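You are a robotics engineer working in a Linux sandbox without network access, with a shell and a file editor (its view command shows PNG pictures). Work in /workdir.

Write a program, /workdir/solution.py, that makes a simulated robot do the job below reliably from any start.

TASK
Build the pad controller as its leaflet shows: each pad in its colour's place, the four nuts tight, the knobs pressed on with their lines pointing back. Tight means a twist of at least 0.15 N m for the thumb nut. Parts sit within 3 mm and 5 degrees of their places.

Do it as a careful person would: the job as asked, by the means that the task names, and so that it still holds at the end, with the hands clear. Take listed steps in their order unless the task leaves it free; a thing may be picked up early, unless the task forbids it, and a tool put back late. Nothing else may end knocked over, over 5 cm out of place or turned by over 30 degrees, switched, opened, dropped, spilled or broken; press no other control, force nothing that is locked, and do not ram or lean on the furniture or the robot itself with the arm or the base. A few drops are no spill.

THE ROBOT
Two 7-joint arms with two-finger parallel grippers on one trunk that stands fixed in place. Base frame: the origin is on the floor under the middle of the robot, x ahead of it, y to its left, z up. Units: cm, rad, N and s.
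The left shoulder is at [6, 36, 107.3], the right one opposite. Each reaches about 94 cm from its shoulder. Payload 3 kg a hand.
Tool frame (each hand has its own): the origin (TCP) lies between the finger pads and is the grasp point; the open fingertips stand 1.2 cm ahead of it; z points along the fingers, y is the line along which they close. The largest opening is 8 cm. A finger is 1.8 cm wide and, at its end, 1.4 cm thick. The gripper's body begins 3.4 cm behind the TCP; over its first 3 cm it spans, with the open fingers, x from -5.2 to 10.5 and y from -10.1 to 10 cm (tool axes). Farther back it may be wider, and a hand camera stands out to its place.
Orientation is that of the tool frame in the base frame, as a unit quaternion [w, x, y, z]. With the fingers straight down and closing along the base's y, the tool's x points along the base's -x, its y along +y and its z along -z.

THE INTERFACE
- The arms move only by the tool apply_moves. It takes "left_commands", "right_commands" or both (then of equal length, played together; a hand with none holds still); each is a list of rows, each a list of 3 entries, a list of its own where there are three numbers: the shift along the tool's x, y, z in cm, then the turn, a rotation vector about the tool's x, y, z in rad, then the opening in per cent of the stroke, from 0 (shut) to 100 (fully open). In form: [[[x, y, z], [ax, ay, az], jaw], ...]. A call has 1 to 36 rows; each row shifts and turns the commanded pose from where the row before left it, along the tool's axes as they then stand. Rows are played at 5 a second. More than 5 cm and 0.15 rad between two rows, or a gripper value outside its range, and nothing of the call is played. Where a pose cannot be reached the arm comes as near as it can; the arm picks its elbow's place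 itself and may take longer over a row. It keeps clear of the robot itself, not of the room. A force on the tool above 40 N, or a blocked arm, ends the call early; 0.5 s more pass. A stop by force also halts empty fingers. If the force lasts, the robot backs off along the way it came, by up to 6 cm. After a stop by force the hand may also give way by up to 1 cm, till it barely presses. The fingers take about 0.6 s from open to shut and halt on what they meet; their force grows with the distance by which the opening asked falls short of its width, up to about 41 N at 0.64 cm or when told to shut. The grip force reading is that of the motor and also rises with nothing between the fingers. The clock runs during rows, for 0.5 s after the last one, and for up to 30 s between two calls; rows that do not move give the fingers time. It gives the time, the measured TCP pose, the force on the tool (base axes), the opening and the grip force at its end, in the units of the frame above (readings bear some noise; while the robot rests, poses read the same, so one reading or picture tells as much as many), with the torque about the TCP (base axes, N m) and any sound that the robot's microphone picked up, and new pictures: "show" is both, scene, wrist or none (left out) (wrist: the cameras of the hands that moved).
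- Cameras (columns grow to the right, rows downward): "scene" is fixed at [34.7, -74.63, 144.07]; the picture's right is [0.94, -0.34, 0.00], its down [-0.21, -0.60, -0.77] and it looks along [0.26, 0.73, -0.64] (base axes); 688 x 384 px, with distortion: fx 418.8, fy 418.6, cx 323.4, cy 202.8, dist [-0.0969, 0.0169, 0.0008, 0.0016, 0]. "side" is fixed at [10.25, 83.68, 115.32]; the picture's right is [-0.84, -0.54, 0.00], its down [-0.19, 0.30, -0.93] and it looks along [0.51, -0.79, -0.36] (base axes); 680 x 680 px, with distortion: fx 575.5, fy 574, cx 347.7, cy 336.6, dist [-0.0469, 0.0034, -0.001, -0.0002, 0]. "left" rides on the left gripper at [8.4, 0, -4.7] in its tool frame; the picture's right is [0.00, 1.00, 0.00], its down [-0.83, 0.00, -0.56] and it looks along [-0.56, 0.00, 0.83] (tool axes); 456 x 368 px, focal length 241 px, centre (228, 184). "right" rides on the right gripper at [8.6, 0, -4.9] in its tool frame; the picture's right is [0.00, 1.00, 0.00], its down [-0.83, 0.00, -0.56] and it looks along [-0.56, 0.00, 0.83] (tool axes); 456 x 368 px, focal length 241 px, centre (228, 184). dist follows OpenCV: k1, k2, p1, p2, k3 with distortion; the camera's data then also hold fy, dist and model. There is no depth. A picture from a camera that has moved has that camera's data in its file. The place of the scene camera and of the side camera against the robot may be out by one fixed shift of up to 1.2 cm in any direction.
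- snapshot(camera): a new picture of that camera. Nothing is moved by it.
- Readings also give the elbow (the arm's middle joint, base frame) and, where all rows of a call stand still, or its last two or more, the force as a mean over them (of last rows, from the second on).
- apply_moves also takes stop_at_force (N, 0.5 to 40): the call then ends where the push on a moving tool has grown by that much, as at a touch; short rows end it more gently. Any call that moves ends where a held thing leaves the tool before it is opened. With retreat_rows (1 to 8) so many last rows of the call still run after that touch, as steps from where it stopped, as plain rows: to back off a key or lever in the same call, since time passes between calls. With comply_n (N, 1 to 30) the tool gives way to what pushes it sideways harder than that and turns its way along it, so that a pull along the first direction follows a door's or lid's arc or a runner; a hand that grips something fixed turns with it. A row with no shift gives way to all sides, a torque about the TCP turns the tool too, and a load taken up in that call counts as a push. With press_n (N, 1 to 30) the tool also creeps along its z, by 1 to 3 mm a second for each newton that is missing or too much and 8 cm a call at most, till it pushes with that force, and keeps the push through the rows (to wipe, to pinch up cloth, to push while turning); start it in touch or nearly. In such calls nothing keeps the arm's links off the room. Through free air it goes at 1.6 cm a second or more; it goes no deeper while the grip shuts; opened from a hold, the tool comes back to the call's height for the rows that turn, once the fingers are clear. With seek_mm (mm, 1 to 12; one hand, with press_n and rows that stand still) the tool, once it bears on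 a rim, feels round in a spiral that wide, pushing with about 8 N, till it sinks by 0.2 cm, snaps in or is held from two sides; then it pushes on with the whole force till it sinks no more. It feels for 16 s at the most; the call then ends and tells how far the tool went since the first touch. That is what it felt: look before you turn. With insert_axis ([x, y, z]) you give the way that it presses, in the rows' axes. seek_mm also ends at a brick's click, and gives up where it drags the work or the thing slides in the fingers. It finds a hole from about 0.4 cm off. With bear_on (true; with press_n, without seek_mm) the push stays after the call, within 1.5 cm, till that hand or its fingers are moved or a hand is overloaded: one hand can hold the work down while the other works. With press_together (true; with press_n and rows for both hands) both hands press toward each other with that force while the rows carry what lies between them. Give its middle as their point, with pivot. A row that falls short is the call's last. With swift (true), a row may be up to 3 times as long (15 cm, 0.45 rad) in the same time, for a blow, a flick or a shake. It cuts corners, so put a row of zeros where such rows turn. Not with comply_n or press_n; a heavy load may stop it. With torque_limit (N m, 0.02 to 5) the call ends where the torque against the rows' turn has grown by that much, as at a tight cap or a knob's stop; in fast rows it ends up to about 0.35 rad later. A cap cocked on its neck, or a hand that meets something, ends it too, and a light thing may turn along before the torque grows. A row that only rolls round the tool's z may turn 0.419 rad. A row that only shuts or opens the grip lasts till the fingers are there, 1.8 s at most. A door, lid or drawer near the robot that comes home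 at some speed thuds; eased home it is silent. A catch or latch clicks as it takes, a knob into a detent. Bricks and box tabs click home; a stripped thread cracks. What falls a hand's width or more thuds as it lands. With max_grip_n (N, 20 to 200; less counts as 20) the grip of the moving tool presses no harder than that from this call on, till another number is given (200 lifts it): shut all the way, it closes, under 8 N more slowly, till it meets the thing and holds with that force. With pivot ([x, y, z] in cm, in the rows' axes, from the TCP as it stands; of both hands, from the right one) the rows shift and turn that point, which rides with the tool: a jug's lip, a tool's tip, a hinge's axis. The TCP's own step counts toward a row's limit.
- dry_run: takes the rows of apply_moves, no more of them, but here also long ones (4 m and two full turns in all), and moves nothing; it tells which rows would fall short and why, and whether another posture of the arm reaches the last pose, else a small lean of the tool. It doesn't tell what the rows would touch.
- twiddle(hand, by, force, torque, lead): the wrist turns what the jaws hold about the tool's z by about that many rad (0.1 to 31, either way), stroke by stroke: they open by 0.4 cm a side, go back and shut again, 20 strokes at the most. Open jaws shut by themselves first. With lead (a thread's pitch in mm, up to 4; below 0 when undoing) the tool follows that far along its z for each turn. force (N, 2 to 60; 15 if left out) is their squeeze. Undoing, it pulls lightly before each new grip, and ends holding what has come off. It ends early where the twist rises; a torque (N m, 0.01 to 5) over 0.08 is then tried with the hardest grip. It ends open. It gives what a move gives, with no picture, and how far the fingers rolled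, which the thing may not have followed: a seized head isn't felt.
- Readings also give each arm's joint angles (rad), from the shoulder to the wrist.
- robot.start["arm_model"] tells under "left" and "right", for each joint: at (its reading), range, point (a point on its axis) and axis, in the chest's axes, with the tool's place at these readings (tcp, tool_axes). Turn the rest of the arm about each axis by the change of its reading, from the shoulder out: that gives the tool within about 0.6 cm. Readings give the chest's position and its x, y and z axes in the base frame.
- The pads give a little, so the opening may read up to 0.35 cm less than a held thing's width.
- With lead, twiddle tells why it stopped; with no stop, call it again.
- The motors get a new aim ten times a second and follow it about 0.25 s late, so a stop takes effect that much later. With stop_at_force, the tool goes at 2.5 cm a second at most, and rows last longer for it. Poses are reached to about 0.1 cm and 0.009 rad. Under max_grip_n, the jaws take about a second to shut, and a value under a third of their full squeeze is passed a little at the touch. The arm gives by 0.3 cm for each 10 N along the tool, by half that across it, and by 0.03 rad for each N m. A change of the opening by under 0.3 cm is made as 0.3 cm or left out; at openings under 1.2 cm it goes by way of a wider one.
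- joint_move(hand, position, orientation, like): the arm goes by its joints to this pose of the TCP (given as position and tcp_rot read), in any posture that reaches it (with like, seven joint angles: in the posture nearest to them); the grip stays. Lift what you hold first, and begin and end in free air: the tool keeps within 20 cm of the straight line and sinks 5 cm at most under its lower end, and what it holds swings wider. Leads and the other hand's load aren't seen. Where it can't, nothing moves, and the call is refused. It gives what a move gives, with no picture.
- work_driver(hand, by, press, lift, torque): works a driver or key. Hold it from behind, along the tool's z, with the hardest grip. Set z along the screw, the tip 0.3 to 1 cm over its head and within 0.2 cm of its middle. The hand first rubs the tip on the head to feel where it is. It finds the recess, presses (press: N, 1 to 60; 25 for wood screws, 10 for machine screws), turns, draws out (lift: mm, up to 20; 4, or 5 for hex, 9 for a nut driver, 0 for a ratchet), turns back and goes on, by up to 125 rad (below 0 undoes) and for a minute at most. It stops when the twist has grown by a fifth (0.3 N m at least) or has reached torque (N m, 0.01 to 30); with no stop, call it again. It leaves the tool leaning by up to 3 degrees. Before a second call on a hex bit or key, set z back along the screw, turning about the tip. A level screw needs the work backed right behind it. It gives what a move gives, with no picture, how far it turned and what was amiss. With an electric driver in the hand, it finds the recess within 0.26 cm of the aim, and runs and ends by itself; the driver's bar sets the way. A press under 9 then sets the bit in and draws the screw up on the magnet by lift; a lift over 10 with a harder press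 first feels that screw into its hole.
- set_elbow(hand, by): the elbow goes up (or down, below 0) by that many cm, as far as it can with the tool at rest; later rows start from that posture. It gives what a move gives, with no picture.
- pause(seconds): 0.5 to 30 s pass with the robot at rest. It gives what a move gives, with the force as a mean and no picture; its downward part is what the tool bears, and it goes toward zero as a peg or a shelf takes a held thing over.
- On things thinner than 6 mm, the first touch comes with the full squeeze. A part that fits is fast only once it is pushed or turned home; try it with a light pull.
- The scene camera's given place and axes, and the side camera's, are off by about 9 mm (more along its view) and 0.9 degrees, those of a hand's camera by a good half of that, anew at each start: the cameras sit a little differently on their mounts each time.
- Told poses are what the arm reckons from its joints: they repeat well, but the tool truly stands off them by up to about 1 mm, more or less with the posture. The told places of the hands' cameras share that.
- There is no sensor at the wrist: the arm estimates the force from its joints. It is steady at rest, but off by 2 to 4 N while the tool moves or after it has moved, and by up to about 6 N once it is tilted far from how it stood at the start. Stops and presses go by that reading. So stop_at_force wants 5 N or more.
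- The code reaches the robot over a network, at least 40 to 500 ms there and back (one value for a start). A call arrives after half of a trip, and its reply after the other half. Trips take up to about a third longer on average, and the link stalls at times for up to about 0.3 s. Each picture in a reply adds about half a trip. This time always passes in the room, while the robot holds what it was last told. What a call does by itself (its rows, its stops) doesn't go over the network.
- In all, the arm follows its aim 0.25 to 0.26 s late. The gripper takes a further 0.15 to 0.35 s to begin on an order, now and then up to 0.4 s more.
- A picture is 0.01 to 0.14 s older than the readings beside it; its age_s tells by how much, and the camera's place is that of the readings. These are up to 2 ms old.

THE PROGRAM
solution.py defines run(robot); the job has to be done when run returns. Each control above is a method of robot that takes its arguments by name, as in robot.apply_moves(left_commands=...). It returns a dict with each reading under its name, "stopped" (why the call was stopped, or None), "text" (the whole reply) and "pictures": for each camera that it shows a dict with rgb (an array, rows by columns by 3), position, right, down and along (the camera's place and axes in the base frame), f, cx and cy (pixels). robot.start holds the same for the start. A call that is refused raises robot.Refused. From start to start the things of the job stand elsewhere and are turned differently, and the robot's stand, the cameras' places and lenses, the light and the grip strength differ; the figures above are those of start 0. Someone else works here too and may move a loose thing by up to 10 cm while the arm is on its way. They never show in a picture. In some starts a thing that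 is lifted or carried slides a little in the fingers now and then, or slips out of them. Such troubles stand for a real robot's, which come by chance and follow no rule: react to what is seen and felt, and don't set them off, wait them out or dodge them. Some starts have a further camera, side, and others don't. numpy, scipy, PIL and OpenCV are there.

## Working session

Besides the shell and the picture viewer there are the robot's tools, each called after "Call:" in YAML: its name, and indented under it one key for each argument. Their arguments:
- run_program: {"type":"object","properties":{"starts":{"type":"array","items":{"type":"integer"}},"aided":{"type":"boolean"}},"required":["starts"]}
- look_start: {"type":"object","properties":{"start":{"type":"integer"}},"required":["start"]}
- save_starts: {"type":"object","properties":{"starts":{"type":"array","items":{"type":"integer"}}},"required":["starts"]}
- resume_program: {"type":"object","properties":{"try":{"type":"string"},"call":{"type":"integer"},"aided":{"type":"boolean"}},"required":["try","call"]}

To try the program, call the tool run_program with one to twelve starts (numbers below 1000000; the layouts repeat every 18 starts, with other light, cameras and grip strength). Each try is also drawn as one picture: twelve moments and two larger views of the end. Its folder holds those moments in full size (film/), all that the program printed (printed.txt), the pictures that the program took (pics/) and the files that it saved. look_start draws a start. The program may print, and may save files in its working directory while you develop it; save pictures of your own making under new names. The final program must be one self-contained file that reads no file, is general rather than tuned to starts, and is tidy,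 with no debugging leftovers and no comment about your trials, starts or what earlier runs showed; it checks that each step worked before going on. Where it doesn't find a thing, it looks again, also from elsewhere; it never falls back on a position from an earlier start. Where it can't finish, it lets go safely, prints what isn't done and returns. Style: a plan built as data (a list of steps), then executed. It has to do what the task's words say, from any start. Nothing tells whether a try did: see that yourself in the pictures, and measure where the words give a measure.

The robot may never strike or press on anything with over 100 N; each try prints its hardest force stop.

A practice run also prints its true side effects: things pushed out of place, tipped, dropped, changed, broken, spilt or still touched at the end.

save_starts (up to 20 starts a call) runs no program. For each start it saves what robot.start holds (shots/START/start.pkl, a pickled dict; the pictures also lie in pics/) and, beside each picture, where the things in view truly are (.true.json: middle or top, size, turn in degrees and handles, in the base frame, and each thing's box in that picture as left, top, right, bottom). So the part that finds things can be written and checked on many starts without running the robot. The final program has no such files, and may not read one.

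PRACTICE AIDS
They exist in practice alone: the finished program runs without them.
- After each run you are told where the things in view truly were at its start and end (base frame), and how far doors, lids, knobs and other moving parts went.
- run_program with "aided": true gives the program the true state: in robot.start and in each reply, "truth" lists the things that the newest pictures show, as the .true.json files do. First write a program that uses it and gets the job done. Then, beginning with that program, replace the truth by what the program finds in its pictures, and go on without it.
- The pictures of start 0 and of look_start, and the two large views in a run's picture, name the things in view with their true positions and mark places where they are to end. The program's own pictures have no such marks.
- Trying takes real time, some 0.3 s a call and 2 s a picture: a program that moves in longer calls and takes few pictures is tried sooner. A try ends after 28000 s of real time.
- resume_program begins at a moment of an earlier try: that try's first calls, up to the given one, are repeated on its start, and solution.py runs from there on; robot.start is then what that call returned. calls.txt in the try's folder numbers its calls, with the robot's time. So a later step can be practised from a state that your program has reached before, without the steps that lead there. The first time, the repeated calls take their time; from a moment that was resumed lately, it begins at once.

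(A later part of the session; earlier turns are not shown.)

```bash
cd /workdir; ls; wc -l src/*.py; cat mk.sh; cat src/a_head.py src/b_picture.py
```

```text
__pycache__
base.py
dev.py
ed.py
ex1.py
ex10.py
ex11.py
ex12.py
ex13.py
ex14.py
ex15.py
ex16.py
ex17.py
ex18.py
ex2.py
ex3.py
ex4.py
ex5.py
ex6.py
ex7.py
ex8.py
ex9.py
exlib.py
kin.py
m1.py
m2.py
m3.py
m4.py
m5.py
m6.py
m7.py
m8.py
m9.py
meas.py
mk.sh
nuts.py
p1.py
p2.py
p3.py
p4.py
p5.py
pics
runs
shots
solution.py
src
start0
t1.py
t10.py
t11.py
t12.py
t13.py
t2.py
t3.py
t4.py
t5.py
t6.py
t7.py
t8.py
t9.py
tmp
tools_m.py
  143 src/a_head.py
  309 src/b_picture.py
  221 src/c_hand.py
  163 src/d_sight.py
  156 src/e_scene.py
  271 src/f_moves.py
  511 src/g_job.py
 1774 total
#!/bin/bash
# usage: [R=run:call] mk.sh [experiment.py]
cd /workdir; cat src/[a-y]_*.py exlib.py > solution.py
if [ -n "$R" ]; then python - >> solution.py <<EOP
import pickle,glob,zlib,base64
r,c="$R".split(':');d=pickle.load(open(glob.glob(f'runs/{r}*/debug.pk')[0],'rb'))['snap'][int(c)][1]
print(f"import zlib,base64\\nRESTORE.append(pickle.loads(zlib.decompress(base64.b64decode({base64.b64encode(zlib.compress(pickle.dumps(d)))}))));CALL[0]={c}")
EOP
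fi
[ -n "$1" ] && cat $1 >> solution.py; python -m py_compile solution.py
"""Builds the pad controller: board, pads, face plate, thumb nuts and knobs.

Lengths are in cm, angles in rad. A pose is a 4 x 4 matrix. The kit's axes are those of someone who sits before the
controller: x to the right, y to the back, z up. Board and plate have their origin in the middle of their top face,
the base in the middle of its floor, small parts in the middle of their foot.
"""
from collections import Counter, namedtuple
from contextlib import suppress
from dataclasses import dataclass
from functools import cached_property, partial
from itertools import permutations, product

import cv2
import numpy as np
from scipy.spatial.transform import Rotation

# ---------------------------------------------------------------- the kit and the robot

SHEET = (12.4, 7.3)  # half sizes of board and plate
POCKETS = [((column - 1.5) * 4.4, -row * 4.4) for row in range(2) for column in range(4)]  # back row first
STUDS = [(-11.1, 5.0), (11.1, 5.0), (-11.1, -5.0), (11.1, -5.0)]
SHAFTS = [(-5.2, 4.9), (0.0, 4.9), (5.2, 4.9)]
RIBS = [((0, 0), np.pi / 2), ((-2.2, -2.2), 0), ((2.2, -2.2), 0), ((0, -4.4), np.pi / 2), ((-4.4, 0), np.pi / 2),
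        ((4.4, 0), np.pi / 2)]  # between the pockets or windows, each with the tool's yaw for a grip on it
TRESTLE_HEIGHT, FLOOR_HEIGHT = 2.0, 1.6  # over the table
THICKNESS = {"board": 0.16, "plate": 0.2}
SEAT = {"board": 0.16, "plate": 1.1}  # of their top faces over the base's floor, once they are in place
GRID_HEIGHT = 0.3
PITCH = 0.08  # of the studs' thread
BLOCKS = {  # what is solid: middle, half sizes and top
    "base": [((0, 0), (12.6, 6.0), 0), ((-13, 0), (0.45, 7.3), 1.05), ((13, 0), (0.45, 7.3), 1.05),
             *((stud, (0.4, 0.4), 2.3) for stud in STUDS)],
    "board": [((0, 0), SHEET, GRID_HEIGHT), *((shaft, (0.6, 0.6), 2.4) for shaft in SHAFTS)],
    "plate": [((0, 0), SHEET, 0)],
}
PADS = ("red", "yellow", "blue", "purple")

Kind = namedtuple("Kind", "radius height width areas")  # width: in the grip; areas: least and most seen from above
KINDS = {"nut": Kind(0.985, 1.5, 1.9, (1.2, 7.5)), "knob": Kind(1.05, 1.8, 1.87, (1.5, 7.5)),
         **dict.fromkeys(PADS, Kind(1.62, 1.5, 2.85, (3.5, 19)))}

TABLE = 74.0  # each hand's heights are corrected so that the table top lies here
WRIST_OFFSET = 0.785  # of the last joint's zero from the middle of its range
TIP = 1.2  # of the fingers, ahead of the TCP
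LENS_AXES = Rotation.from_euler("zy", [np.pi / 2, -0.5973]).as_matrix()  # right, down and along in the tool's axes


# ---------------------------------------------------------------- geometry

def turn(vector):
    return cv2.Rodrigues(np.asarray(vector, float))[0]


def turn_vector(matrix):
    return Rotation.from_matrix(matrix).as_rotvec()


def pose_of(place, axes=None):
    pose = np.eye(4)
    pose[:3, 3] = place
    if axes is not None:
        pose[:3, :3] = axes
    return pose


def level_pose(x, y, z, yaw=0.0):
    return pose_of([x, y, z], turn([0, 0, yaw]))


def tool_pose(place, yaw=0.0, lean=0.0, lean_way=None):
    """Fingers down with the camera looking along yaw; the fingertips then lean out towards lean_way."""
    way = yaw if lean_way is None else lean_way
    tilt = turn(lean * np.array([np.sin(way), -np.cos(way), 0]))
    return pose_of(place, tilt @ turn([0, 0, yaw]) @ np.diag([-1.0, 1.0, -1.0]))


def moved(pose, shift):
    return pose_of(shift) @ pose


def nudged(pose, change):
    """The pose shifted and turned along its own axes."""
    return pose @ pose_of(change[:3], turn(change[3:6]))


def swung(pose, change):
    """The pose shifted along, and turned in its place about, the room's axes."""
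    return pose_of(pose[:3, 3] + change[:3], turn(change[3:6]) @ pose[:3, :3])


def inverse(pose):
    return pose_of(-pose[:3, :3].T @ pose[:3, 3], pose[:3, :3].T)


def carry(pose, points):
    return np.asarray(points, float) @ pose[:3, :3].T + pose[:3, 3]


def yaw_of(pose):
    return np.arctan2(-pose[0, 1], pose[1, 1])


def tilt_of(pose):
    return np.arctan2(np.hypot(pose[0, 2], pose[1, 2]), pose[2, 2])


def wrap(angle, period=2 * np.pi):
    return (angle + period / 2) % period - period / 2


def unit(vectors):
    return vectors / np.maximum(np.linalg.norm(vectors, axis=-1, keepdims=True), 1e-9)


def apart(a, b):
    """The level distance of two places."""
    return float(np.hypot(a[0] - b[0], a[1] - b[1]))


def around(count):
    return np.linspace(0, 2 * np.pi, count, endpoint=False)


def corners(*spans):
    return np.array(list(product(*spans)), float)


def box(middle, half, low, high):
    return corners(*((centre - size, centre + size) for centre, size in zip(middle, half)), (low, high))


def drum(*rings):
    """The corners of a round solid, given by radii and their heights."""
    return np.array([(radius * np.cos(angle), radius * np.sin(angle), z) for radius, z in rings for angle in around(24)])


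BODIES = {  # the small parts as convex pieces
    "nut": [drum((0.985, 0.4), (0.985, 1.48)), drum((0.45, 0), (0.45, 0.4))], "knob": [drum((1.06, 0), (0.96, 1.78))],
    **dict.fromkeys(PADS, [np.vstack([box((0, 0), (1.61, 1.61), 0, 0.1), box((0, 0), (1.4, 1.4), 1.4, 1.5)])]),
}
MOUNT = pose_of([8.6, 0, -4.9], LENS_AXES)  # where a hand's camera is meant to sit, in the tool's frame


# ---------------------------------------------------------------- pictures and edges

# Each colour as the logarithms of red to green and of blue to green; white and black differ in brightness alone.
CHROMAS = {"red": (2.17, -0.21), "yellow": (0.4, -2.28), "blue": (-0.93, 1.07), "purple": (0.74, 1.35),
           "green": (-1.79, -1.08), "brass": (0.38, -1.2), "wood": (0.47, -0.6), "teal": (-1.6, 0.1),
           "orange": (1.25, -1.6), "white": (0.03, -0.05)}
COLOURS = [*CHROMAS, "black"]


@dataclass
class Lens:
    """What is learnt of a hand's camera: how it sits off its told place, and its white balance."""
    error: np.ndarray
    gains: np.ndarray


class Picture:
    def __init__(self, data, lens, place, opening):
        axes = Rotation.from_matrix(np.stack([data["right"], data["down"], data["along"]], axis=1)).as_matrix()
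        self.lens, self.tool, self.opening = lens, pose_of(place, axes @ MOUNT[:3, :3].T), opening
        self.focal, self.middle = data["f"], np.array([data["cx"], data["cy"]])
        self.raw = (data["rgb"].astype(np.float32) / 255) ** 2.2
        self.tones = {}

    @property
    def light(self):
        return self.raw * self.lens.gains.astype(np.float32)

    @property
    def told(self):
        return self.tool @ MOUNT

    @property
    def eye(self):
        return nudged(self.told, self.lens.error)

    def toned(self, tone):
        if tone not in self.tones:
            self.tones[tone] = tone(cv2.GaussianBlur(self.light, (0, 0), 0.5))
        return self.tones[tone]

    @cached_property
    def labels(self):
        logs = np.log(cv2.GaussianBlur(self.light, (0, 0), 0.8) + 0.002)
        chroma = logs[..., [0, 2]] - logs[..., 1:2]
        labels = np.argmin([((chroma - centre) ** 2).sum(axis=-1) for centre in np.float32([*CHROMAS.values()])], 0)
        wood = logs[labels == COLOURS.index("wood"), 1]
        dark = logs[..., 1] < (np.percentile(wood, 35) if len(wood) else -2.8) + 0.7
        return np.where(dark & (labels == COLOURS.index("white")), COLOURS.index("black"), labels)

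    def shows(self, *colours):
        return np.isin(self.labels, [COLOURS.index(colour) for colour in colours])

    def cover(self, solids):
        """Where convex solids, each given by its corners, show in the picture."""
        mask = np.zeros(self.raw.shape[:2], np.uint8)
        for solid in solids:
            if carry(inverse(self.eye), solid)[:, 2].min() > 0.5:
                cv2.fillConvexPoly(mask, cv2.convexHull(self.project(solid).astype(np.int32)), 1)
        return mask > 0

    @cached_property
    def woodwork(self):
        """Where wooden things show; they are redder than the table."""
        hue = np.log(cv2.GaussianBlur(self.light, (0, 0), 2.5) + 0.002) @ np.float32([1, -1.7, 0.7])
        wood = self.shows("wood") & (self.raw[..., 0] < 0.65)
        return opened(wood & (hue > (np.median(hue[wood]) if wood.any() else 0) + 0.075), 7)

    def project(self, points, eye=None):
        seen = carry(inverse(self.eye if eye is None else eye), points)
        return self.middle + self.focal * seen[..., :2] / np.maximum(seen[..., 2:], 0.1)

    def on_level(self, pixels, z):
        rays = np.insert((np.asarray(pixels, float) - self.middle) / self.focal, 2, 1.0, axis=-1) @ self.eye[:3, :3].T
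        return self.eye[:3, 3] + rays * (z - self.eye[2, 3]) / np.minimum(rays[..., 2:], -1e-3)

    def free(self, hidden=()):
        """1 where neither the gripper nor one of the hidden solids shows."""
        solids = list(hidden)
        for side in (-1, 1):
            inner = self.opening / 2 - 0.15
            tip = corners((-1.1, 1.1), (side * inner, side * (inner + 1.75)), (-0.9, TIP + 0.15))
            root = corners((-1.4, 1.4), (side * inner, side * (inner + 3.1)), (-3.6,))
            solids.append(carry(self.tool, np.vstack([tip, root])))
        return cv2.erode(np.uint8(~self.cover(solids)), np.ones((7, 7), np.uint8), borderValue=0)


def white_balance(pictures):
    """The gains that make the gripper's fingers grey."""
    whites = []
    for picture in pictures:
        fingers = picture.raw[cv2.erode(1 - picture.free(), np.ones((15, 15), np.uint8), borderValue=0) > 0]
        whites.append(np.median(fingers[fingers.mean(axis=1) > np.percentile(fingers.mean(axis=1), 60)], axis=0))
    white = np.median(whites, axis=0)
    return white[1] / white


def opened(mask, size):
    """The mask without what is thinner than size."""
    return cv2.morphologyEx(np.uint8(mask), cv2.MORPH_OPEN, np.ones((size, size), np.uint8)) > 0


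def solid_patches(mask, size=3):
    """The mask without what is thinner than size, and with its small holes filled."""
    return ~opened(~opened(mask, size), 7)


def grown(mask, size):
    return cv2.dilate(np.uint8(mask), np.ones((size, size), np.uint8)) > 0


def sample(image, pixels):
    """The image at the given pixels (rows x columns x 2); 0 outside it."""
    pixels = np.clip(pixels - 0.5, -9, 9999).astype(np.float32)
    return cv2.remap(image, pixels[..., 0], pixels[..., 1], cv2.INTER_LINEAR)


# An edge sample is a row: its point, its direction, the radius of a rod whose flank it is (else 0), the normal of a
# wall that must face away from the camera (else 0), and the mix of red, green and blue that is higher on its left.
BRIGHT = np.array([1, 1, 1]) / 3
GREEN = np.array([-1.0, 1.0, 0.0])
BLUE = np.array([0.0, 0.0, 1.0])
WARM = np.array([1.0, 0.0, -1.0])


def samples(points, along, mix, radius=0.0, wall=0.0):
    rows = np.zeros((len(points), 13))
    rows[:, :3], rows[:, 3:6], rows[:, 6], rows[:, 7:10], rows[:, 10:] = points, along, radius, wall, mix
    return rows


def line(start, end, count, mix, wall=0, radius=0.0):
    """A straight edge; wall is 1 where a wall falls away on its right and -1 where one does on its left."""
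    start, end = np.array(start, float), np.array(end, float)
    along = unit(end - start)
    points = start + np.linspace(0.6, count - 0.6, count)[:, None] / count * (end - start)
    return samples(points, along, mix, radius, wall * np.cross(along, [0, 0, 1]))


def square(middle, half, z, count, mix, wall=0):
    ends = [(middle[0] + a * half[0], middle[1] + b * half[1], z) for a, b in ((-1, -1), (1, -1), (1, 1), (-1, 1))]
    return np.vstack([line(ends[k], ends[(k + 1) % 4], count, mix, wall) for k in range(4)])


def circle(middle, radius, z, count, mix, wall=0):
    angles = around(count)
    out = np.stack([np.cos(angles), np.sin(angles), np.zeros(count)], axis=1)
    return samples([*middle, z] + radius * out, np.cross([0, 0, 1], out), mix, 0.0, wall * out)


def rod(middle, radius, low, high, count, mix):
    ends = (*middle, low), (*middle, high)
    return np.vstack([line(*ends, count, mix, radius=radius), line(*ends[::-1], count, mix, radius=radius)])


def outline(pieces, mix, pose, picture):
    """The edge that convex pieces at this pose have against their background in the picture."""
    shadows = [np.float32(picture.project(carry(pose, piece))) for piece in pieces]
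    rows = []
    for piece, shadow in zip(pieces, shadows):
        ring = piece[cv2.convexHull(shadow, clockwise=True, returnPoints=False)[:, 0]]
        steps = np.roll(ring, -1, axis=0) - ring
        ends = np.cumsum(np.linalg.norm(steps, axis=1))
        ways = np.arange(0.1, ends[-1], 0.22)
        sides = np.searchsorted(ends, ways)
        along = unit(steps[sides])
        points = (ring + steps)[sides] - (ends[sides] - ways)[:, None] * along
        others = [cv2.convexHull(other) for other in shadows if other is not shadow]
        shown = [all(cv2.pointPolygonTest(other, tuple(pixel), False) < 0 for other in others)
                 for pixel in picture.project(carry(pose, points))]
        rows.append(samples(points, along, mix)[shown])
    return np.vstack(rows)


def edge_pixels(shape, pose, picture, eye):
    points, along = carry(pose, shape[:, :3]), shape[:, 3:6] @ pose[:3, :3].T
    points = points + shape[:, 6:7] * unit(np.cross(along, eye[:3, 3] - points))
    return picture.project(points, eye), points, along


Found = namedtuple("Found", "pixels normals seen good")


def search_edges(shape, pose, picture, light, free, span):
    """Looks across each edge sample, span pixels either way, for the nearest strong step."""
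    eye = picture.eye
    pixels, points, along = edge_pixels(shape, pose, picture, eye)
    tangents = unit(picture.project(points + 0.01 * along) - pixels)
    normals = np.stack([tangents[:, 1], -tangents[:, 0]], axis=1)
    steps = np.arange(-span - 1, span + 1.01, 0.25)
    spots = pixels[:, None] + steps[:, None] * normals[:, None]
    profile = sum(sample(light, spots + side * tangents[:, None]) for side in (-0.8, 0, 0.8))
    level = profile.mean(axis=(1, 2)) + 0.01
    profile = np.einsum("nsc,nc->ns", profile, shape[:, 10:])
    rise, steps = profile[:, 4:] - profile[:, :-4], steps[2:-2]
    rise, steps = (rise[:, :-2] + rise[:, 1:-1] + rise[:, 2:]) / 3, steps[1:-1]
    peaks = (rise[:, 1:-1] >= rise[:, :-2]) & (rise[:, 1:-1] > rise[:, 2:])
    best = 1 + np.argmax(peaks * rise[:, 1:-1] * np.exp(-0.4 * (steps[1:-1] / span) ** 2), axis=1)
    rows = np.arange(len(shape))
    before, top, after = (rise[rows, best + k] for k in (-1, 0, 1))
    offset = steps[best] + 0.125 * (before - after) / np.minimum(before - 2 * top + after, -1e-9)
    facing = np.einsum("nc,nc->n", shape[:, 7:10] @ pose[:3, :3].T, eye[:3, 3] - points)
    seen = (sample(free, pixels[:, None])[:, 0] > 0) & (facing <= 0)
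    good = seen & peaks[rows, best - 1] & (top > 0.06 * level)
    return Found(pixels + np.clip(offset, -span, span)[:, None] * normals, normals, seen, good)


def hues(light):
    """A picture without its shading."""
    return light / (light.mean(axis=-1, keepdims=True) + 0.002)


def softened(light):
    """A picture in which dark things have edges as clear as bright ones."""
    return light ** 0.45


def dimmed(light):
    """A picture in which glints count for little."""
    return light ** 0.2


Fit = namedtuple("Fit", "pose share count")  # share: of the edge samples in view, those that lie on an edge
LEVEL, UPRIGHT, ANY = (0, 1, 5), (0, 1, 2, 5), (0, 1, 2, 3, 4, 5)


def fit(shape, pose, pictures, freedoms=LEVEL, spans=(6, 3, 2, 1.5), hidden=(), calibrate=False, tone=np.asarray):
    """Moves the pose till the shape lies on the pictures' edges; with calibrate, the camera on its mount too.

    The shape is a table of edge samples, or a function that gives one for a pose and a picture.
    """
    count = len(freedoms)
    images = [(picture.toned(tone), picture.free(hidden)) for picture in pictures]
    stiffness = np.array([0.2, 0.2, 0.2, 10, 10, 10])[list(freedoms)]
    if calibrate:
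        stiffness = np.r_[stiffness, 1, 1, 1, 30, 30, 30]

    def state(values):
        change = np.zeros(6)
        change[list(freedoms)] = values[:count]
        return swung(pose, change), values[count:] if calibrate else 0

    def misses(values):
        place, drift = state(values)
        return np.concatenate([
            ((edge_pixels(edges, place, picture, nudged(picture.told, picture.lens.error + drift))[0] - found.pixels)
             * found.normals).sum(axis=1)[found.good] for edges, picture, found in zip(shapes, pictures, finds)])

    for span in spans:
        shapes = [shape(pose, picture) if callable(shape) else shape for picture in pictures]
        finds = [search_edges(edges, pose, picture, *image, span)
                 for edges, picture, image in zip(shapes, pictures, images)]
        values = np.zeros(len(stiffness))
        miss = misses(values)
        if len(miss) < 8:
            return Fit(pose, 0.0, 0)
        slopes = np.stack([(misses(1e-4 * row) - miss) / 1e-4 for row in np.eye(len(values))], axis=1)
        for scale in np.geomspace(span, max(0.3, span / 6), 8):
            weighed = slopes / (1 + ((miss + slopes @ values) / scale) ** 2)[:, None]
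            values = -np.linalg.solve(weighed.T @ slopes + np.diag(stiffness ** 2), weighed.T @ miss)
        hits = int((abs(misses(values)) < 0.9).sum())
        pose, drift = state(values)
        pictures[0].lens.error = pictures[0].lens.error + drift
    return Fit(pose, hits / sum(found.seen.sum() for found in finds), hits)


def board_shape():
    edges = [square((0, 0), SHEET, 0, 16, GREEN, 1), square((0, -2.2), (9.22, 4.82), GRID_HEIGHT, 12, BRIGHT, 1)]
    edges += [square(pocket, (1.78, 1.78), GRID_HEIGHT, 6, -BRIGHT, -1) for pocket in POCKETS]
    return np.vstack(edges + [circle(stud, 0.4, 0, 12, -GREEN, -1) for stud in STUDS])


def plate_shape():
    edges = [square((0, 0), SHEET, 0, 36, BRIGHT, 1)]
    edges += [square(pocket, (1.575, 1.575), 0, 6, -BLUE, -1) for pocket in POCKETS]
    edges += [circle(shaft, 0.4, 0, 12, -BRIGHT, -1) for shaft in SHAFTS]
    return np.vstack(edges + [circle(stud, 0.275, 0, 8, -BRIGHT, -1) for stud in STUDS])


def slab_shape():
    rims = [(a, b, z, wall) for a, b in (((-10, -6), (10, -6)), ((12.6, -5), (12.6, 5)))
            for z, wall in ((0, 1), (-0.6 if a[1] == b[1] else 1.05, -1))]
    return np.vstack([line((k * a[0], k * a[1], z), (k * b[0], k * b[1], z), 14, -WARM, wall)
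                      for a, b, z, wall in rims for k in (-1, 1)])


def stud_shape(low, high):
    return np.vstack([rod(stud, 0.28, low, high, 6, BLUE) for stud in STUDS])


SHAPES = {"base": slab_shape(), "board": board_shape(), "plate": plate_shape()}

Looks = namedtuple("Looks", "tone mix top foot")  # of a small part; top and foot: the edges on those faces
LOOKS = {
    "nut": Looks(softened, (0, 2, -2.4), [circle((0, 0), 0.255, 1.48, 12, -BRIGHT), circle((0, 0), 0.985, 1.48, 24, BRIGHT, -1)],
                 [circle((0, 0), 0.255, 0, 12, BRIGHT), circle((0, 0), 0.985, 0.4, 24, -BRIGHT, -1)]),
    "knob": Looks(softened, -BRIGHT, [line((0.095, 0.2, 1.84), (0.095, 0.95, 1.84), 6, BRIGHT),
                                      line((-0.095, 0.95, 1.84), (-0.095, 0.2, 1.84), 6, BRIGHT)], []),
    "red": Looks(softened, (2, -2.8, 0), [], []), "yellow": Looks(softened, (-0.8, 2, -1.25), [], []),
    "blue": Looks(dimmed, (-1.8, 0, 2), [], []), "purple": Looks(dimmed, (0, -1.9, 2), [], []),
}


def part_shape(name, pose, picture):
    looks, rise = LOOKS[name], unit(carry(inverse(pose), picture.eye[:3, 3]) - [0, 0, 1])[2]
    marks = looks.top if rise > 0.3 else looks.foot if rise < -0.3 else []
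    return np.vstack([outline(BODIES[name], looks.mix, pose, picture), *marks])
```

```bash
cd /workdir; cat src/c_hand.py src/d_sight.py
```

```text
# ---------------------------------------------------------------- the hands

class Trouble(Exception):
    """A step has gone wrong."""


class Shortfall(Trouble):
    """An arm couldn't follow a move."""


Load = namedtuple("Load", "name pose width")  # what a hand holds: its pose in the tool's frame, and the grip's width


class Hand:
    def __init__(self, robot, name):
        self.robot, self.name = robot, name
        self.side = 1 if name == "left" else -1
        self.shoulder = np.array(robot.start["chest position"]) + [6, 36 * self.side, 0]
        self.home = tool_pose([35, 53 * self.side, TABLE + 31])
        self.lens, self.rise, self.load = Lens(np.zeros(6), np.ones(3)), 0.0, None
        self.missed = []  # poses that the arm has failed to reach
        self.read(robot.start)
        self.aim, self.jaw, self.posture = self.pose, 8.0, self.joints

    def read(self, reply):
        axes = Rotation.from_quat(np.roll(reply[f"{self.name}_tcp_rot"], -1)).as_matrix()
        self.pose = pose_of(np.add(reply[f"{self.name}_position"], [0, 0, self.rise]), axes)
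        self.width, self.force = reply[f"{self.name}_width"], np.array(reply[f"{self.name}_wrist_force"])
        self.joints, self.reply = list(reply[f"{self.name}_joint angles"]), reply

    def is_wound(self):
        """Whether the arm has drifted into a posture with its shoulder turned over."""
        return max(abs(self.joints[0]), abs(self.joints[2])) > 2.1

    def has_dropped(self):
        return self.load is not None and self.width < self.load.width - 0.45

    def easy_yaw(self, place):
        """The yaw at which the wrist is in the middle of its range."""
        return np.arctan2(place[1] - self.shoulder[1], place[0] - self.shoulder[0]) - WRIST_OFFSET * self.side

    def split(self, pose):
        """A tool pose as place, tilt and yaw, the yaw counted through the wrist's range."""
        axis = np.cross([0, 0, -1], pose[:3, 2])
        tilt = unit(axis) * np.arctan2(np.linalg.norm(axis), -pose[2, 2])
        easy = self.easy_yaw(pose[:3, 3])
        return np.r_[pose[:3, 3], tilt, easy + wrap(yaw_of(turn(-tilt) @ pose[:3, :3]) - easy)]

    def between(self, start, end, share):
        now = (1 - share) * self.split(start) + share * self.split(end)
        return pose_of(now[:3], turn(now[3:6]) @ tool_pose(now[:3], now[6])[:3, :3])

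    def strain(self, pose):
        """By how many cm a pose lies beyond the arm's easy reach."""
        wrist = pose[:3, 3] - 21.5 * pose[:3, 2] - self.shoulder
        stretch = np.linalg.norm(wrist - 8.8 * unit(wrist - (wrist @ pose[:3, 2]) * pose[:3, 2]))
        twist = abs(self.split(pose)[6] - self.easy_yaw(pose[:3, 3]))
        failures = sum(abs(pose - other)[:3, 3].max() < 4 and abs(pose - other)[:3, :3].max() < 0.3 for other in self.missed)
        return max(0.0, stretch - 68.7, 25 - stretch, 20 * (twist - 2.65), -self.side * wrist[1] - 63) + 0.1 * failures

    def reaches(self, place, spare=0.0):
        """Whether the fingers can take something at this place from straight above."""
        out = np.r_[spare * unit(np.subtract(place[:2], self.shoulder[:2])), 1.7]
        return self.strain(tool_pose(np.add(place, out), self.easy_yaw(place))) == 0

    def way(self, poses, step):
        """The poses of the rows that lead from the aim through the given poses."""
        for start, end in zip([self.aim, *poses], poses):
            span = self.split(end) - self.split(start)
            count = int(max(np.linalg.norm(span[:3]) / step, (np.linalg.norm(span[3:6]) + abs(span[6])) / 0.14)) + 1
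            yield from (self.between(start, end, (row + 1) / count) for row in range(count))

    def rows(self, poses, step):
        way = [self.aim, *self.way(poses, step)]
        changes = [inverse(before) @ after for before, after in zip(way, way[1:])]
        return [[change[:3, 3].tolist(), turn_vector(change[:3, :3]).tolist(), self.jaw / 0.08] for change in changes]

    def play(self, *poses, step=4.5, rest=0, slack=1.4, **options):
        """Moves the aim through the poses in straight lines; False where the move was stopped or fell short."""
        rows = self.rows([*poses] + [poses[-1]] * rest, step)
        for first in range(0, len(rows), 36):
            self.read(self.robot.apply_moves(**{f"{self.name}_commands": rows[first:first + 36]}, **options))
            if self.reply["stopped"]:
                break
        miss = self.miss(poses[-1])
        arrived = not self.reply["stopped"] and np.linalg.norm(miss[:3]) < slack and np.linalg.norm(miss[3:]) < 0.06
        self.aim = poses[-1] if arrived else self.pose
        if self.has_dropped():
            raise Trouble(f"the {self.load.name} has slipped out of the fingers")
        return arrived

    def go(self, *poses, step=4.5, rest=1, **options):
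        """A move through free air. What the tool misses at its end is made up for in the next move."""
        if not self.play(*poses, step=step, rest=rest, **options):
            self.missed.append(poses[-1])
            raise (Trouble if self.reply["stopped"] else Shortfall)(f"the {self.name} hand didn't get where it was sent")
        miss = 0.6 * self.miss(self.aim)
        self.aim = pose_of(self.aim[:3, 3] - miss[:3], turn(-miss[3:]) @ self.aim[:3, :3])

    def miss(self, pose):
        return np.r_[pose[:3, 3] - self.pose[:3, 3], turn_vector(pose[:3, :3] @ self.pose[:3, :3].T)]

    def settle(self, pose, near=0.035, step=1.0):
        """Goes to the pose and makes up for the joints' friction."""
        for _ in range(5):
            miss = self.miss(pose)
            if np.linalg.norm(miss[:2]) < near and abs(miss[2]) < 0.08 and abs(miss[3:]).max() < 0.0035:
                break
            self.go(pose, step=step)

    def lower(self, goal, stride=0.25, lag=0.15):
        """Feels its way straight down to the goal; returns the height over it at which the tool comes to rest."""
        while self.aim[2, 3] > goal[2, 3] + 0.01:
            aside = 0.4 * self.miss(goal)[:2]
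            if not self.play(moved(self.aim, [*aside, -min(stride, self.aim[2, 3] - goal[2, 3])]), step=0.3, rest=1):
                break
            if self.pose[2, 3] - self.aim[2, 3] > lag:
                break
        return self.pose[2, 3] - goal[2, 3]

    def wiggle(self, goal, radius, twist):
        """Circles round the goal's place under a light push, so that a hole finds its pin."""
        middle = moved(goal, [0, 0, self.pose[2, 3] - 0.22 - goal[2, 3]])
        swings = np.sin(np.linspace(0, np.pi, 30)) ** 0.5
        self.play(*(swung(middle, size * np.r_[radius * np.cos(angle), radius * np.sin(angle), 0, 0, 0,
                                               twist * np.sin(1.6 * angle)])
                    for size, angle in zip(swings, 0.7 * np.arange(30))), rest=1)

    def press(self, force):
        """Pushes straight down till something snaps home or the tool bears that force; whether it has snapped."""
        self.ease_off()
        idle = self.force[2]
        for _ in range(13):
            moving = self.play(moved(self.aim, [0, 0, -0.2]), rest=1, slack=3.5)
            snapped = "heard: snap" in self.reply["text"]
            if snapped or not moving or self.force[2] - idle > force:
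                break
        self.ease_off()
        return snapped

    def tug(self):
        """Pulls lightly upwards; whether what the fingers hold is fast."""
        start = self.aim
        for _ in range(4):
            self.play(moved(self.aim, [0, 0, 0.15]), rest=1)
            if self.aim[2, 3] - self.pose[2, 3] > 0.17:
                self.play(moved(start, [0, 0, -0.3]), rest=1)
                return True
        return False

    def unwind(self):
        """Draws the hand up and in, and takes it home, in the arm's first posture if there is a way to that."""
        if not self.play(moved(self.aim, [0, 0, 4]), step=1.5):
            self.centre_wrist(0.4)
            self.play(moved(self.aim, [0, 0, 4]), step=1.5)
        near = self.shoulder[:2] + 42 * unit(self.aim[:2, 3] - self.shoulder[:2])
        for pose in (pose_of([*near, TABLE + 22], self.aim[:3, :3]), self.home):
            self.play(pose, step=2.5)
            if self.pose[2, 3] < TABLE + 12:
                raise Trouble(f"the {self.name} arm is stuck")
            with suppress(self.robot.Refused):
                place = (self.home[:3, 3] - [0, 0, self.rise]).tolist()
                self.read(self.robot.joint_move(hand=self.name, position=place, orientation=[0, 0, 1, 0], like=self.posture))
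                self.aim = self.pose
                return

    def ease_off(self, lag=0.0):
        """Takes the push off the tool, but for that of an aim that much lower."""
        self.play(moved(self.aim, [0, 0, self.pose[2, 3] - self.aim[2, 3] - lag]))

    def set_jaw(self, opening, **options):
        self.jaw = float(np.clip(opening, 0, 8))
        self.play(self.aim, **options)

    def release(self, opening):
        """Opens the fingers and draws them back."""
        self.load = None
        self.set_jaw(opening)
        self.play(nudged(self.aim, [0, 0, -0.8, 0, 0, 0]), step=0.4)
        self.go(nudged(self.aim, [0, 0, -3.2, 0, 0, 0]), step=1.5)

    def roll(self, by):
        """Turns the tool briskly about its own axis, clockwise as seen from the wrist."""
        count = int(abs(by) / 0.4) + 1
        self.read(self.robot.apply_moves(**{f"{self.name}_commands": [[[0, 0, 0], [0, 0, by / count], self.jaw / 0.08]] * count}))
        self.aim = nudged(self.aim, [0, 0, 0, 0, 0, by])
        if self.reply["stopped"] or abs(self.miss(self.aim)[5]) > 0.1:
            self.aim = self.pose
            raise Trouble(f"the {self.name} wrist didn't turn as far as it should")

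    def centre_wrist(self, most=np.pi):
        self.roll(np.clip(self.side * (self.joints[6] + WRIST_OFFSET), -most, most))

    def twiddle(self, by, **options):
        """Screws on what stands between the open fingers; whether the torque has been reached."""
        self.centre_wrist()
        self.read(self.robot.twiddle(hand=self.name, by=by, **options))
        self.aim, self.jaw, tight = self.pose, self.width, "rose to the torque" in self.reply["text"]
        self.centre_wrist()
        return tight

    def picture(self):
        self.play(self.aim, show="wrist")
        return Picture(self.reply["pictures"][self.name], self.lens, self.pose[:3, 3], self.width)


def view_pose(target, distance, yaw, lean):
    """The tool pose at which the camera looks at the target."""
    axes = tool_pose(target, yaw, lean)[:3, :3]
    return pose_of(target - axes @ (distance * LENS_AXES[:, 2] + MOUNT[:3, 3]), axes)


def move_together(hands, shift, step):
    """Shifts both hands alike."""
    rows = {f"{hand.name}_commands": hand.rows([moved(hand.aim, shift)] * 2, step) for hand in hands}
    reply = hands[0].robot.apply_moves(**rows)
    for hand in hands:
        hand.read(reply)
        hand.aim = hand.pose if reply["stopped"] else moved(hand.aim, shift)


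# ---------------------------------------------------------------- finding things

class Chart:
    """A level grid."""

    def __init__(self, low, high, step):
        self.low, self.step = np.array(low[:2], float), step
        self.places = np.stack(np.meshgrid(*(np.arange(low[k], high[k], step) for k in range(2)), indexing="ij"), -1)

    def pixels(self, picture, z):
        return picture.project(np.insert(self.places, 2, z, axis=-1))

    def cells(self, places):
        return (np.asarray(places)[..., :2] - self.low) / self.step

    def read(self, values, places):
        cells = np.clip(self.cells(places).round().astype(int), 0, np.array(values.shape) - 1)
        return values[cells[..., 0], cells[..., 1]]

    def outline(self, places):
        mask = np.zeros(self.places.shape[:2], np.uint8)
        cv2.fillConvexPoly(mask, cv2.convexHull(self.cells(places)[:, ::-1].round().astype(np.int32)), 1)
        return mask > 0

    def clearance(self, taken):
        return self.step * cv2.distanceTransform(np.uint8(~taken), cv2.DIST_L2, cv2.DIST_MASK_PRECISE)


BENCH = Chart((20, -85), (115, 85), 0.25)

# A stencil is a colour and rectangles (middle, half sizes, weight) that have it (above 0) or lack it, painted in turn.
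STENCILS = {
    "board": ("green", [((0, 0), (13.9, 8.8), -1), ((0, 0), SHEET, 1), ((0, -2.2), (9.2, 4.8), -0.3)]),
    "plate": ("white", [((0, 0), (13.9, 8.8), -1), ((0, 0), SHEET, 1), *((p, (1.6, 1.6), -1) for p in POCKETS)]),
    "base": ("black", [((0, 0), (14.1, 7.5), -1), ((0, 0), (12.6, 6.0), 1)]),
}


def match_stencil(name, pictures, z):
    """The level pose at which the stencil fits the pictures best, and how well (1 at the most)."""
    colour, rectangles = STENCILS[name]
    votes = views = 0
    for picture in pictures:
        pixels, free = BENCH.pixels(picture, z), picture.free().astype(np.float32)
        votes = votes + sample(free * np.where(picture.shows(colour), 1, -1).astype(np.float32), pixels)
        views = views + sample(free, pixels)
    evidence = votes / np.maximum(views, 1)
    patch, best = Chart((-17, -17), (17.1, 17.1), BENCH.step).places, (-1, None)
    for yaw in np.radians(np.arange(0, 360, 3)):
        own, stencil = patch @ turn([0, 0, yaw])[:2, :2], np.zeros(patch.shape[:2], np.float32)
        for middle, half, weight in rectangles:
            stencil[(abs(own - middle) < half).all(axis=-1)] = weight
        scores = cv2.filter2D(evidence, -1, stencil, borderType=cv2.BORDER_CONSTANT) / abs(stencil).sum()
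        if scores.max() > best[0]:
            best = scores.max(), level_pose(*BENCH.places.reshape(-1, 2)[scores.argmax()], z, yaw)
    return best[1], best[0]


def facing_front(base, pictures):
    """The base's pose, turned so that the longer of the two labels on its floor lies at the back."""
    ends = corners(np.r_[-4.6:-2.8:0.2, 2.8:4.6:0.2], np.r_[3.1:4.2:0.2], (0,))
    lead = 0
    for picture in pictures:
        back, front = (picture.project(carry(base, ends * [1, side, 1]))[None] for side in (1, -1))
        if sample(picture.free(), np.r_[back, front]).all():
            lead += np.log(sample(picture.light, back).mean() / sample(picture.light, front).mean())
    return base @ level_pose(0, 0, 0, 0 if lead > 0 else np.pi)


def leaflet_orders(picture, base):
    """The colour orders, back row first, of the drawings of eight pads that the picture shows."""
    colours, pixels = [], []
    for colour in PADS:
        _, _, sizes, middles = cv2.connectedComponentsWithStats(np.uint8(picture.shows(colour)) * picture.free())
        pixels += [middle for middle, size in zip(middles[1:], sizes[1:, cv2.CC_STAT_AREA]) if size >= 4]
        colours += [colour] * (len(pixels) - len(colours))
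    places = carry(inverse(base), picture.on_level(np.reshape(pixels, (-1, 2)), base[2, 3] + 4))[:, :2]
    for first in places:
        for across, down in permutations([step for step in places - first if 0 < np.linalg.norm(step) < 4.5], 2):
            pitch = np.linalg.norm(across)
            if across[0] < 0.9 * pitch or -down[1] < abs(down[0]):
                continue
            chosen = []
            for start in (first, first + down):
                for column in range(4):
                    misses = np.linalg.norm(places - (places[chosen[-1]] + across if column else start), axis=1)
                    chosen.append(misses.argmin() if misses.min() < 0.3 * pitch else -1)
            if min(chosen) >= 0:
                yield tuple(colours[index] for index in chosen)


@dataclass(eq=False)
class Part:
    """A nut, a knob or a pad, which goes by its colour."""
    name: str
    pose: np.ndarray
    doubts: int = 0  # above 0, it may lie askew or be something else
    snags: tuple = ()  # the lines along which the fingers have failed to close on it

    @property
    def place(self):
        return carry(self.pose, [0, 0, KINDS[self.name].height / 2])

    @property
    def upright(self):
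        return tilt_of(self.pose) < 0.2

    def is_near(self, other, distance):
        return self.name == other.name and apart(self.place, other.place) < distance

    def solid(self, margin=0.0):
        points = np.vstack(BODIES[self.name])
        return carry(self.pose, points + margin * 1.4 * unit(points - points.mean(axis=0)))


def part_masks(picture):
    """For each kind of part, where its colour shows."""
    green = cv2.GaussianBlur(picture.light[..., 1], (0, 0), 0.8)
    glints = green > 2.0 * (cv2.medianBlur(np.uint8(200 * np.sqrt(green.clip(0, 1.6))), 61) / 200) ** 2
    golden = picture.shows("brass", "yellow")
    masks = {name: picture.shows(name) for name in PADS}
    masks.update(yellow=golden, nut=golden | glints & picture.shows("white", "wood"), knob=picture.shows("black"))
    return {name: opened(mask, 3) if name in PADS else solid_patches(mask) for name, mask in masks.items()}


def lined_up(pose, pictures):
    """A knob's pose, turned about its axis to suit the white line on its top."""
    spins, radii = around(120)[:, None], np.linspace(0.3, 0.85, 8)
    points = carry(pose, np.stack([-radii * np.sin(spins), radii * np.cos(spins), 1.84 + 0 * radii * spins], axis=-1))
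    brightness = sum(max(0, carry(inverse(pose), picture.eye[:3, 3])[2])
                     * sample(picture.toned(softened), picture.project(points)).mean(axis=(1, 2)) for picture in pictures)
    return nudged(pose, [0, 0, 0, 0, 0, spins[brightness.argmax(), 0]])


def fit_part(part, pictures, spans=(6, 4, 3, 2, 1.5), freedoms=LEVEL):
    shape, pose, tone = partial(part_shape, part.name), part.pose, LOOKS[part.name].tone
    if part.name == "knob":
        body = partial(outline, BODIES["knob"], -BRIGHT)
        pose, spans = lined_up(fit(body, pose, pictures, freedoms, spans, tone=tone).pose, pictures), (2, 1.5)
    return fit(shape, pose, pictures, freedoms, spans, tone=tone)


def fit_any_way(part, pictures, masks, ground):
    """Finds how a part lies on or over the ground's height, from pictures that show it from several sides."""
    def merit(found):
        sunk = ground - Part(part.name, found.pose).solid()[:, 2].min()
        return found.count * (2 - 1 / max(found.share, 0.1)) + 4 * (tilt_of(found.pose) < 0.2) - 300 * max(0, sunk - 0.15)

    spots = part.place + corners(*[np.arange(-3, 3.1, 0.25)] * 3)
    votes = sum(sample(np.uint8(mask), picture.project(spots)[None])[0] for picture, mask in zip(pictures, masks))
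    inside = spots[(votes == votes.max()) & (spots[:, 2] > TABLE)]
    if votes.max() < 2 or not len(inside):
        return Fit(part.pose, 0.0, 0)
    middle = inside[np.linalg.norm(inside - np.median(inside, axis=0), axis=1).argmin()]
    middle = inside[np.linalg.norm(inside - middle, axis=1) < 2 * KINDS[part.name].radius].mean(axis=0)
    lies = [(tilt, yaw) for tilt in (0.64, np.pi / 2, np.pi - 0.64) for yaw in around(8)]
    lies += [(tilt, yaw) for tilt in (0, np.pi) for yaw in (0, 0.52, 1.05)]
    starts = [level_pose(*middle, yaw) @ pose_of([0, 0, 0], turn([tilt, 0, 0]))
              @ pose_of([0, 0, -KINDS[part.name].height / 2]) for tilt, yaw in lies]
    fits = [fit_part(Part(part.name, start), pictures, (6, 5, 4, 3, 2, 1.5), ANY) for start in starts]
    return max(fits, key=merit)
```

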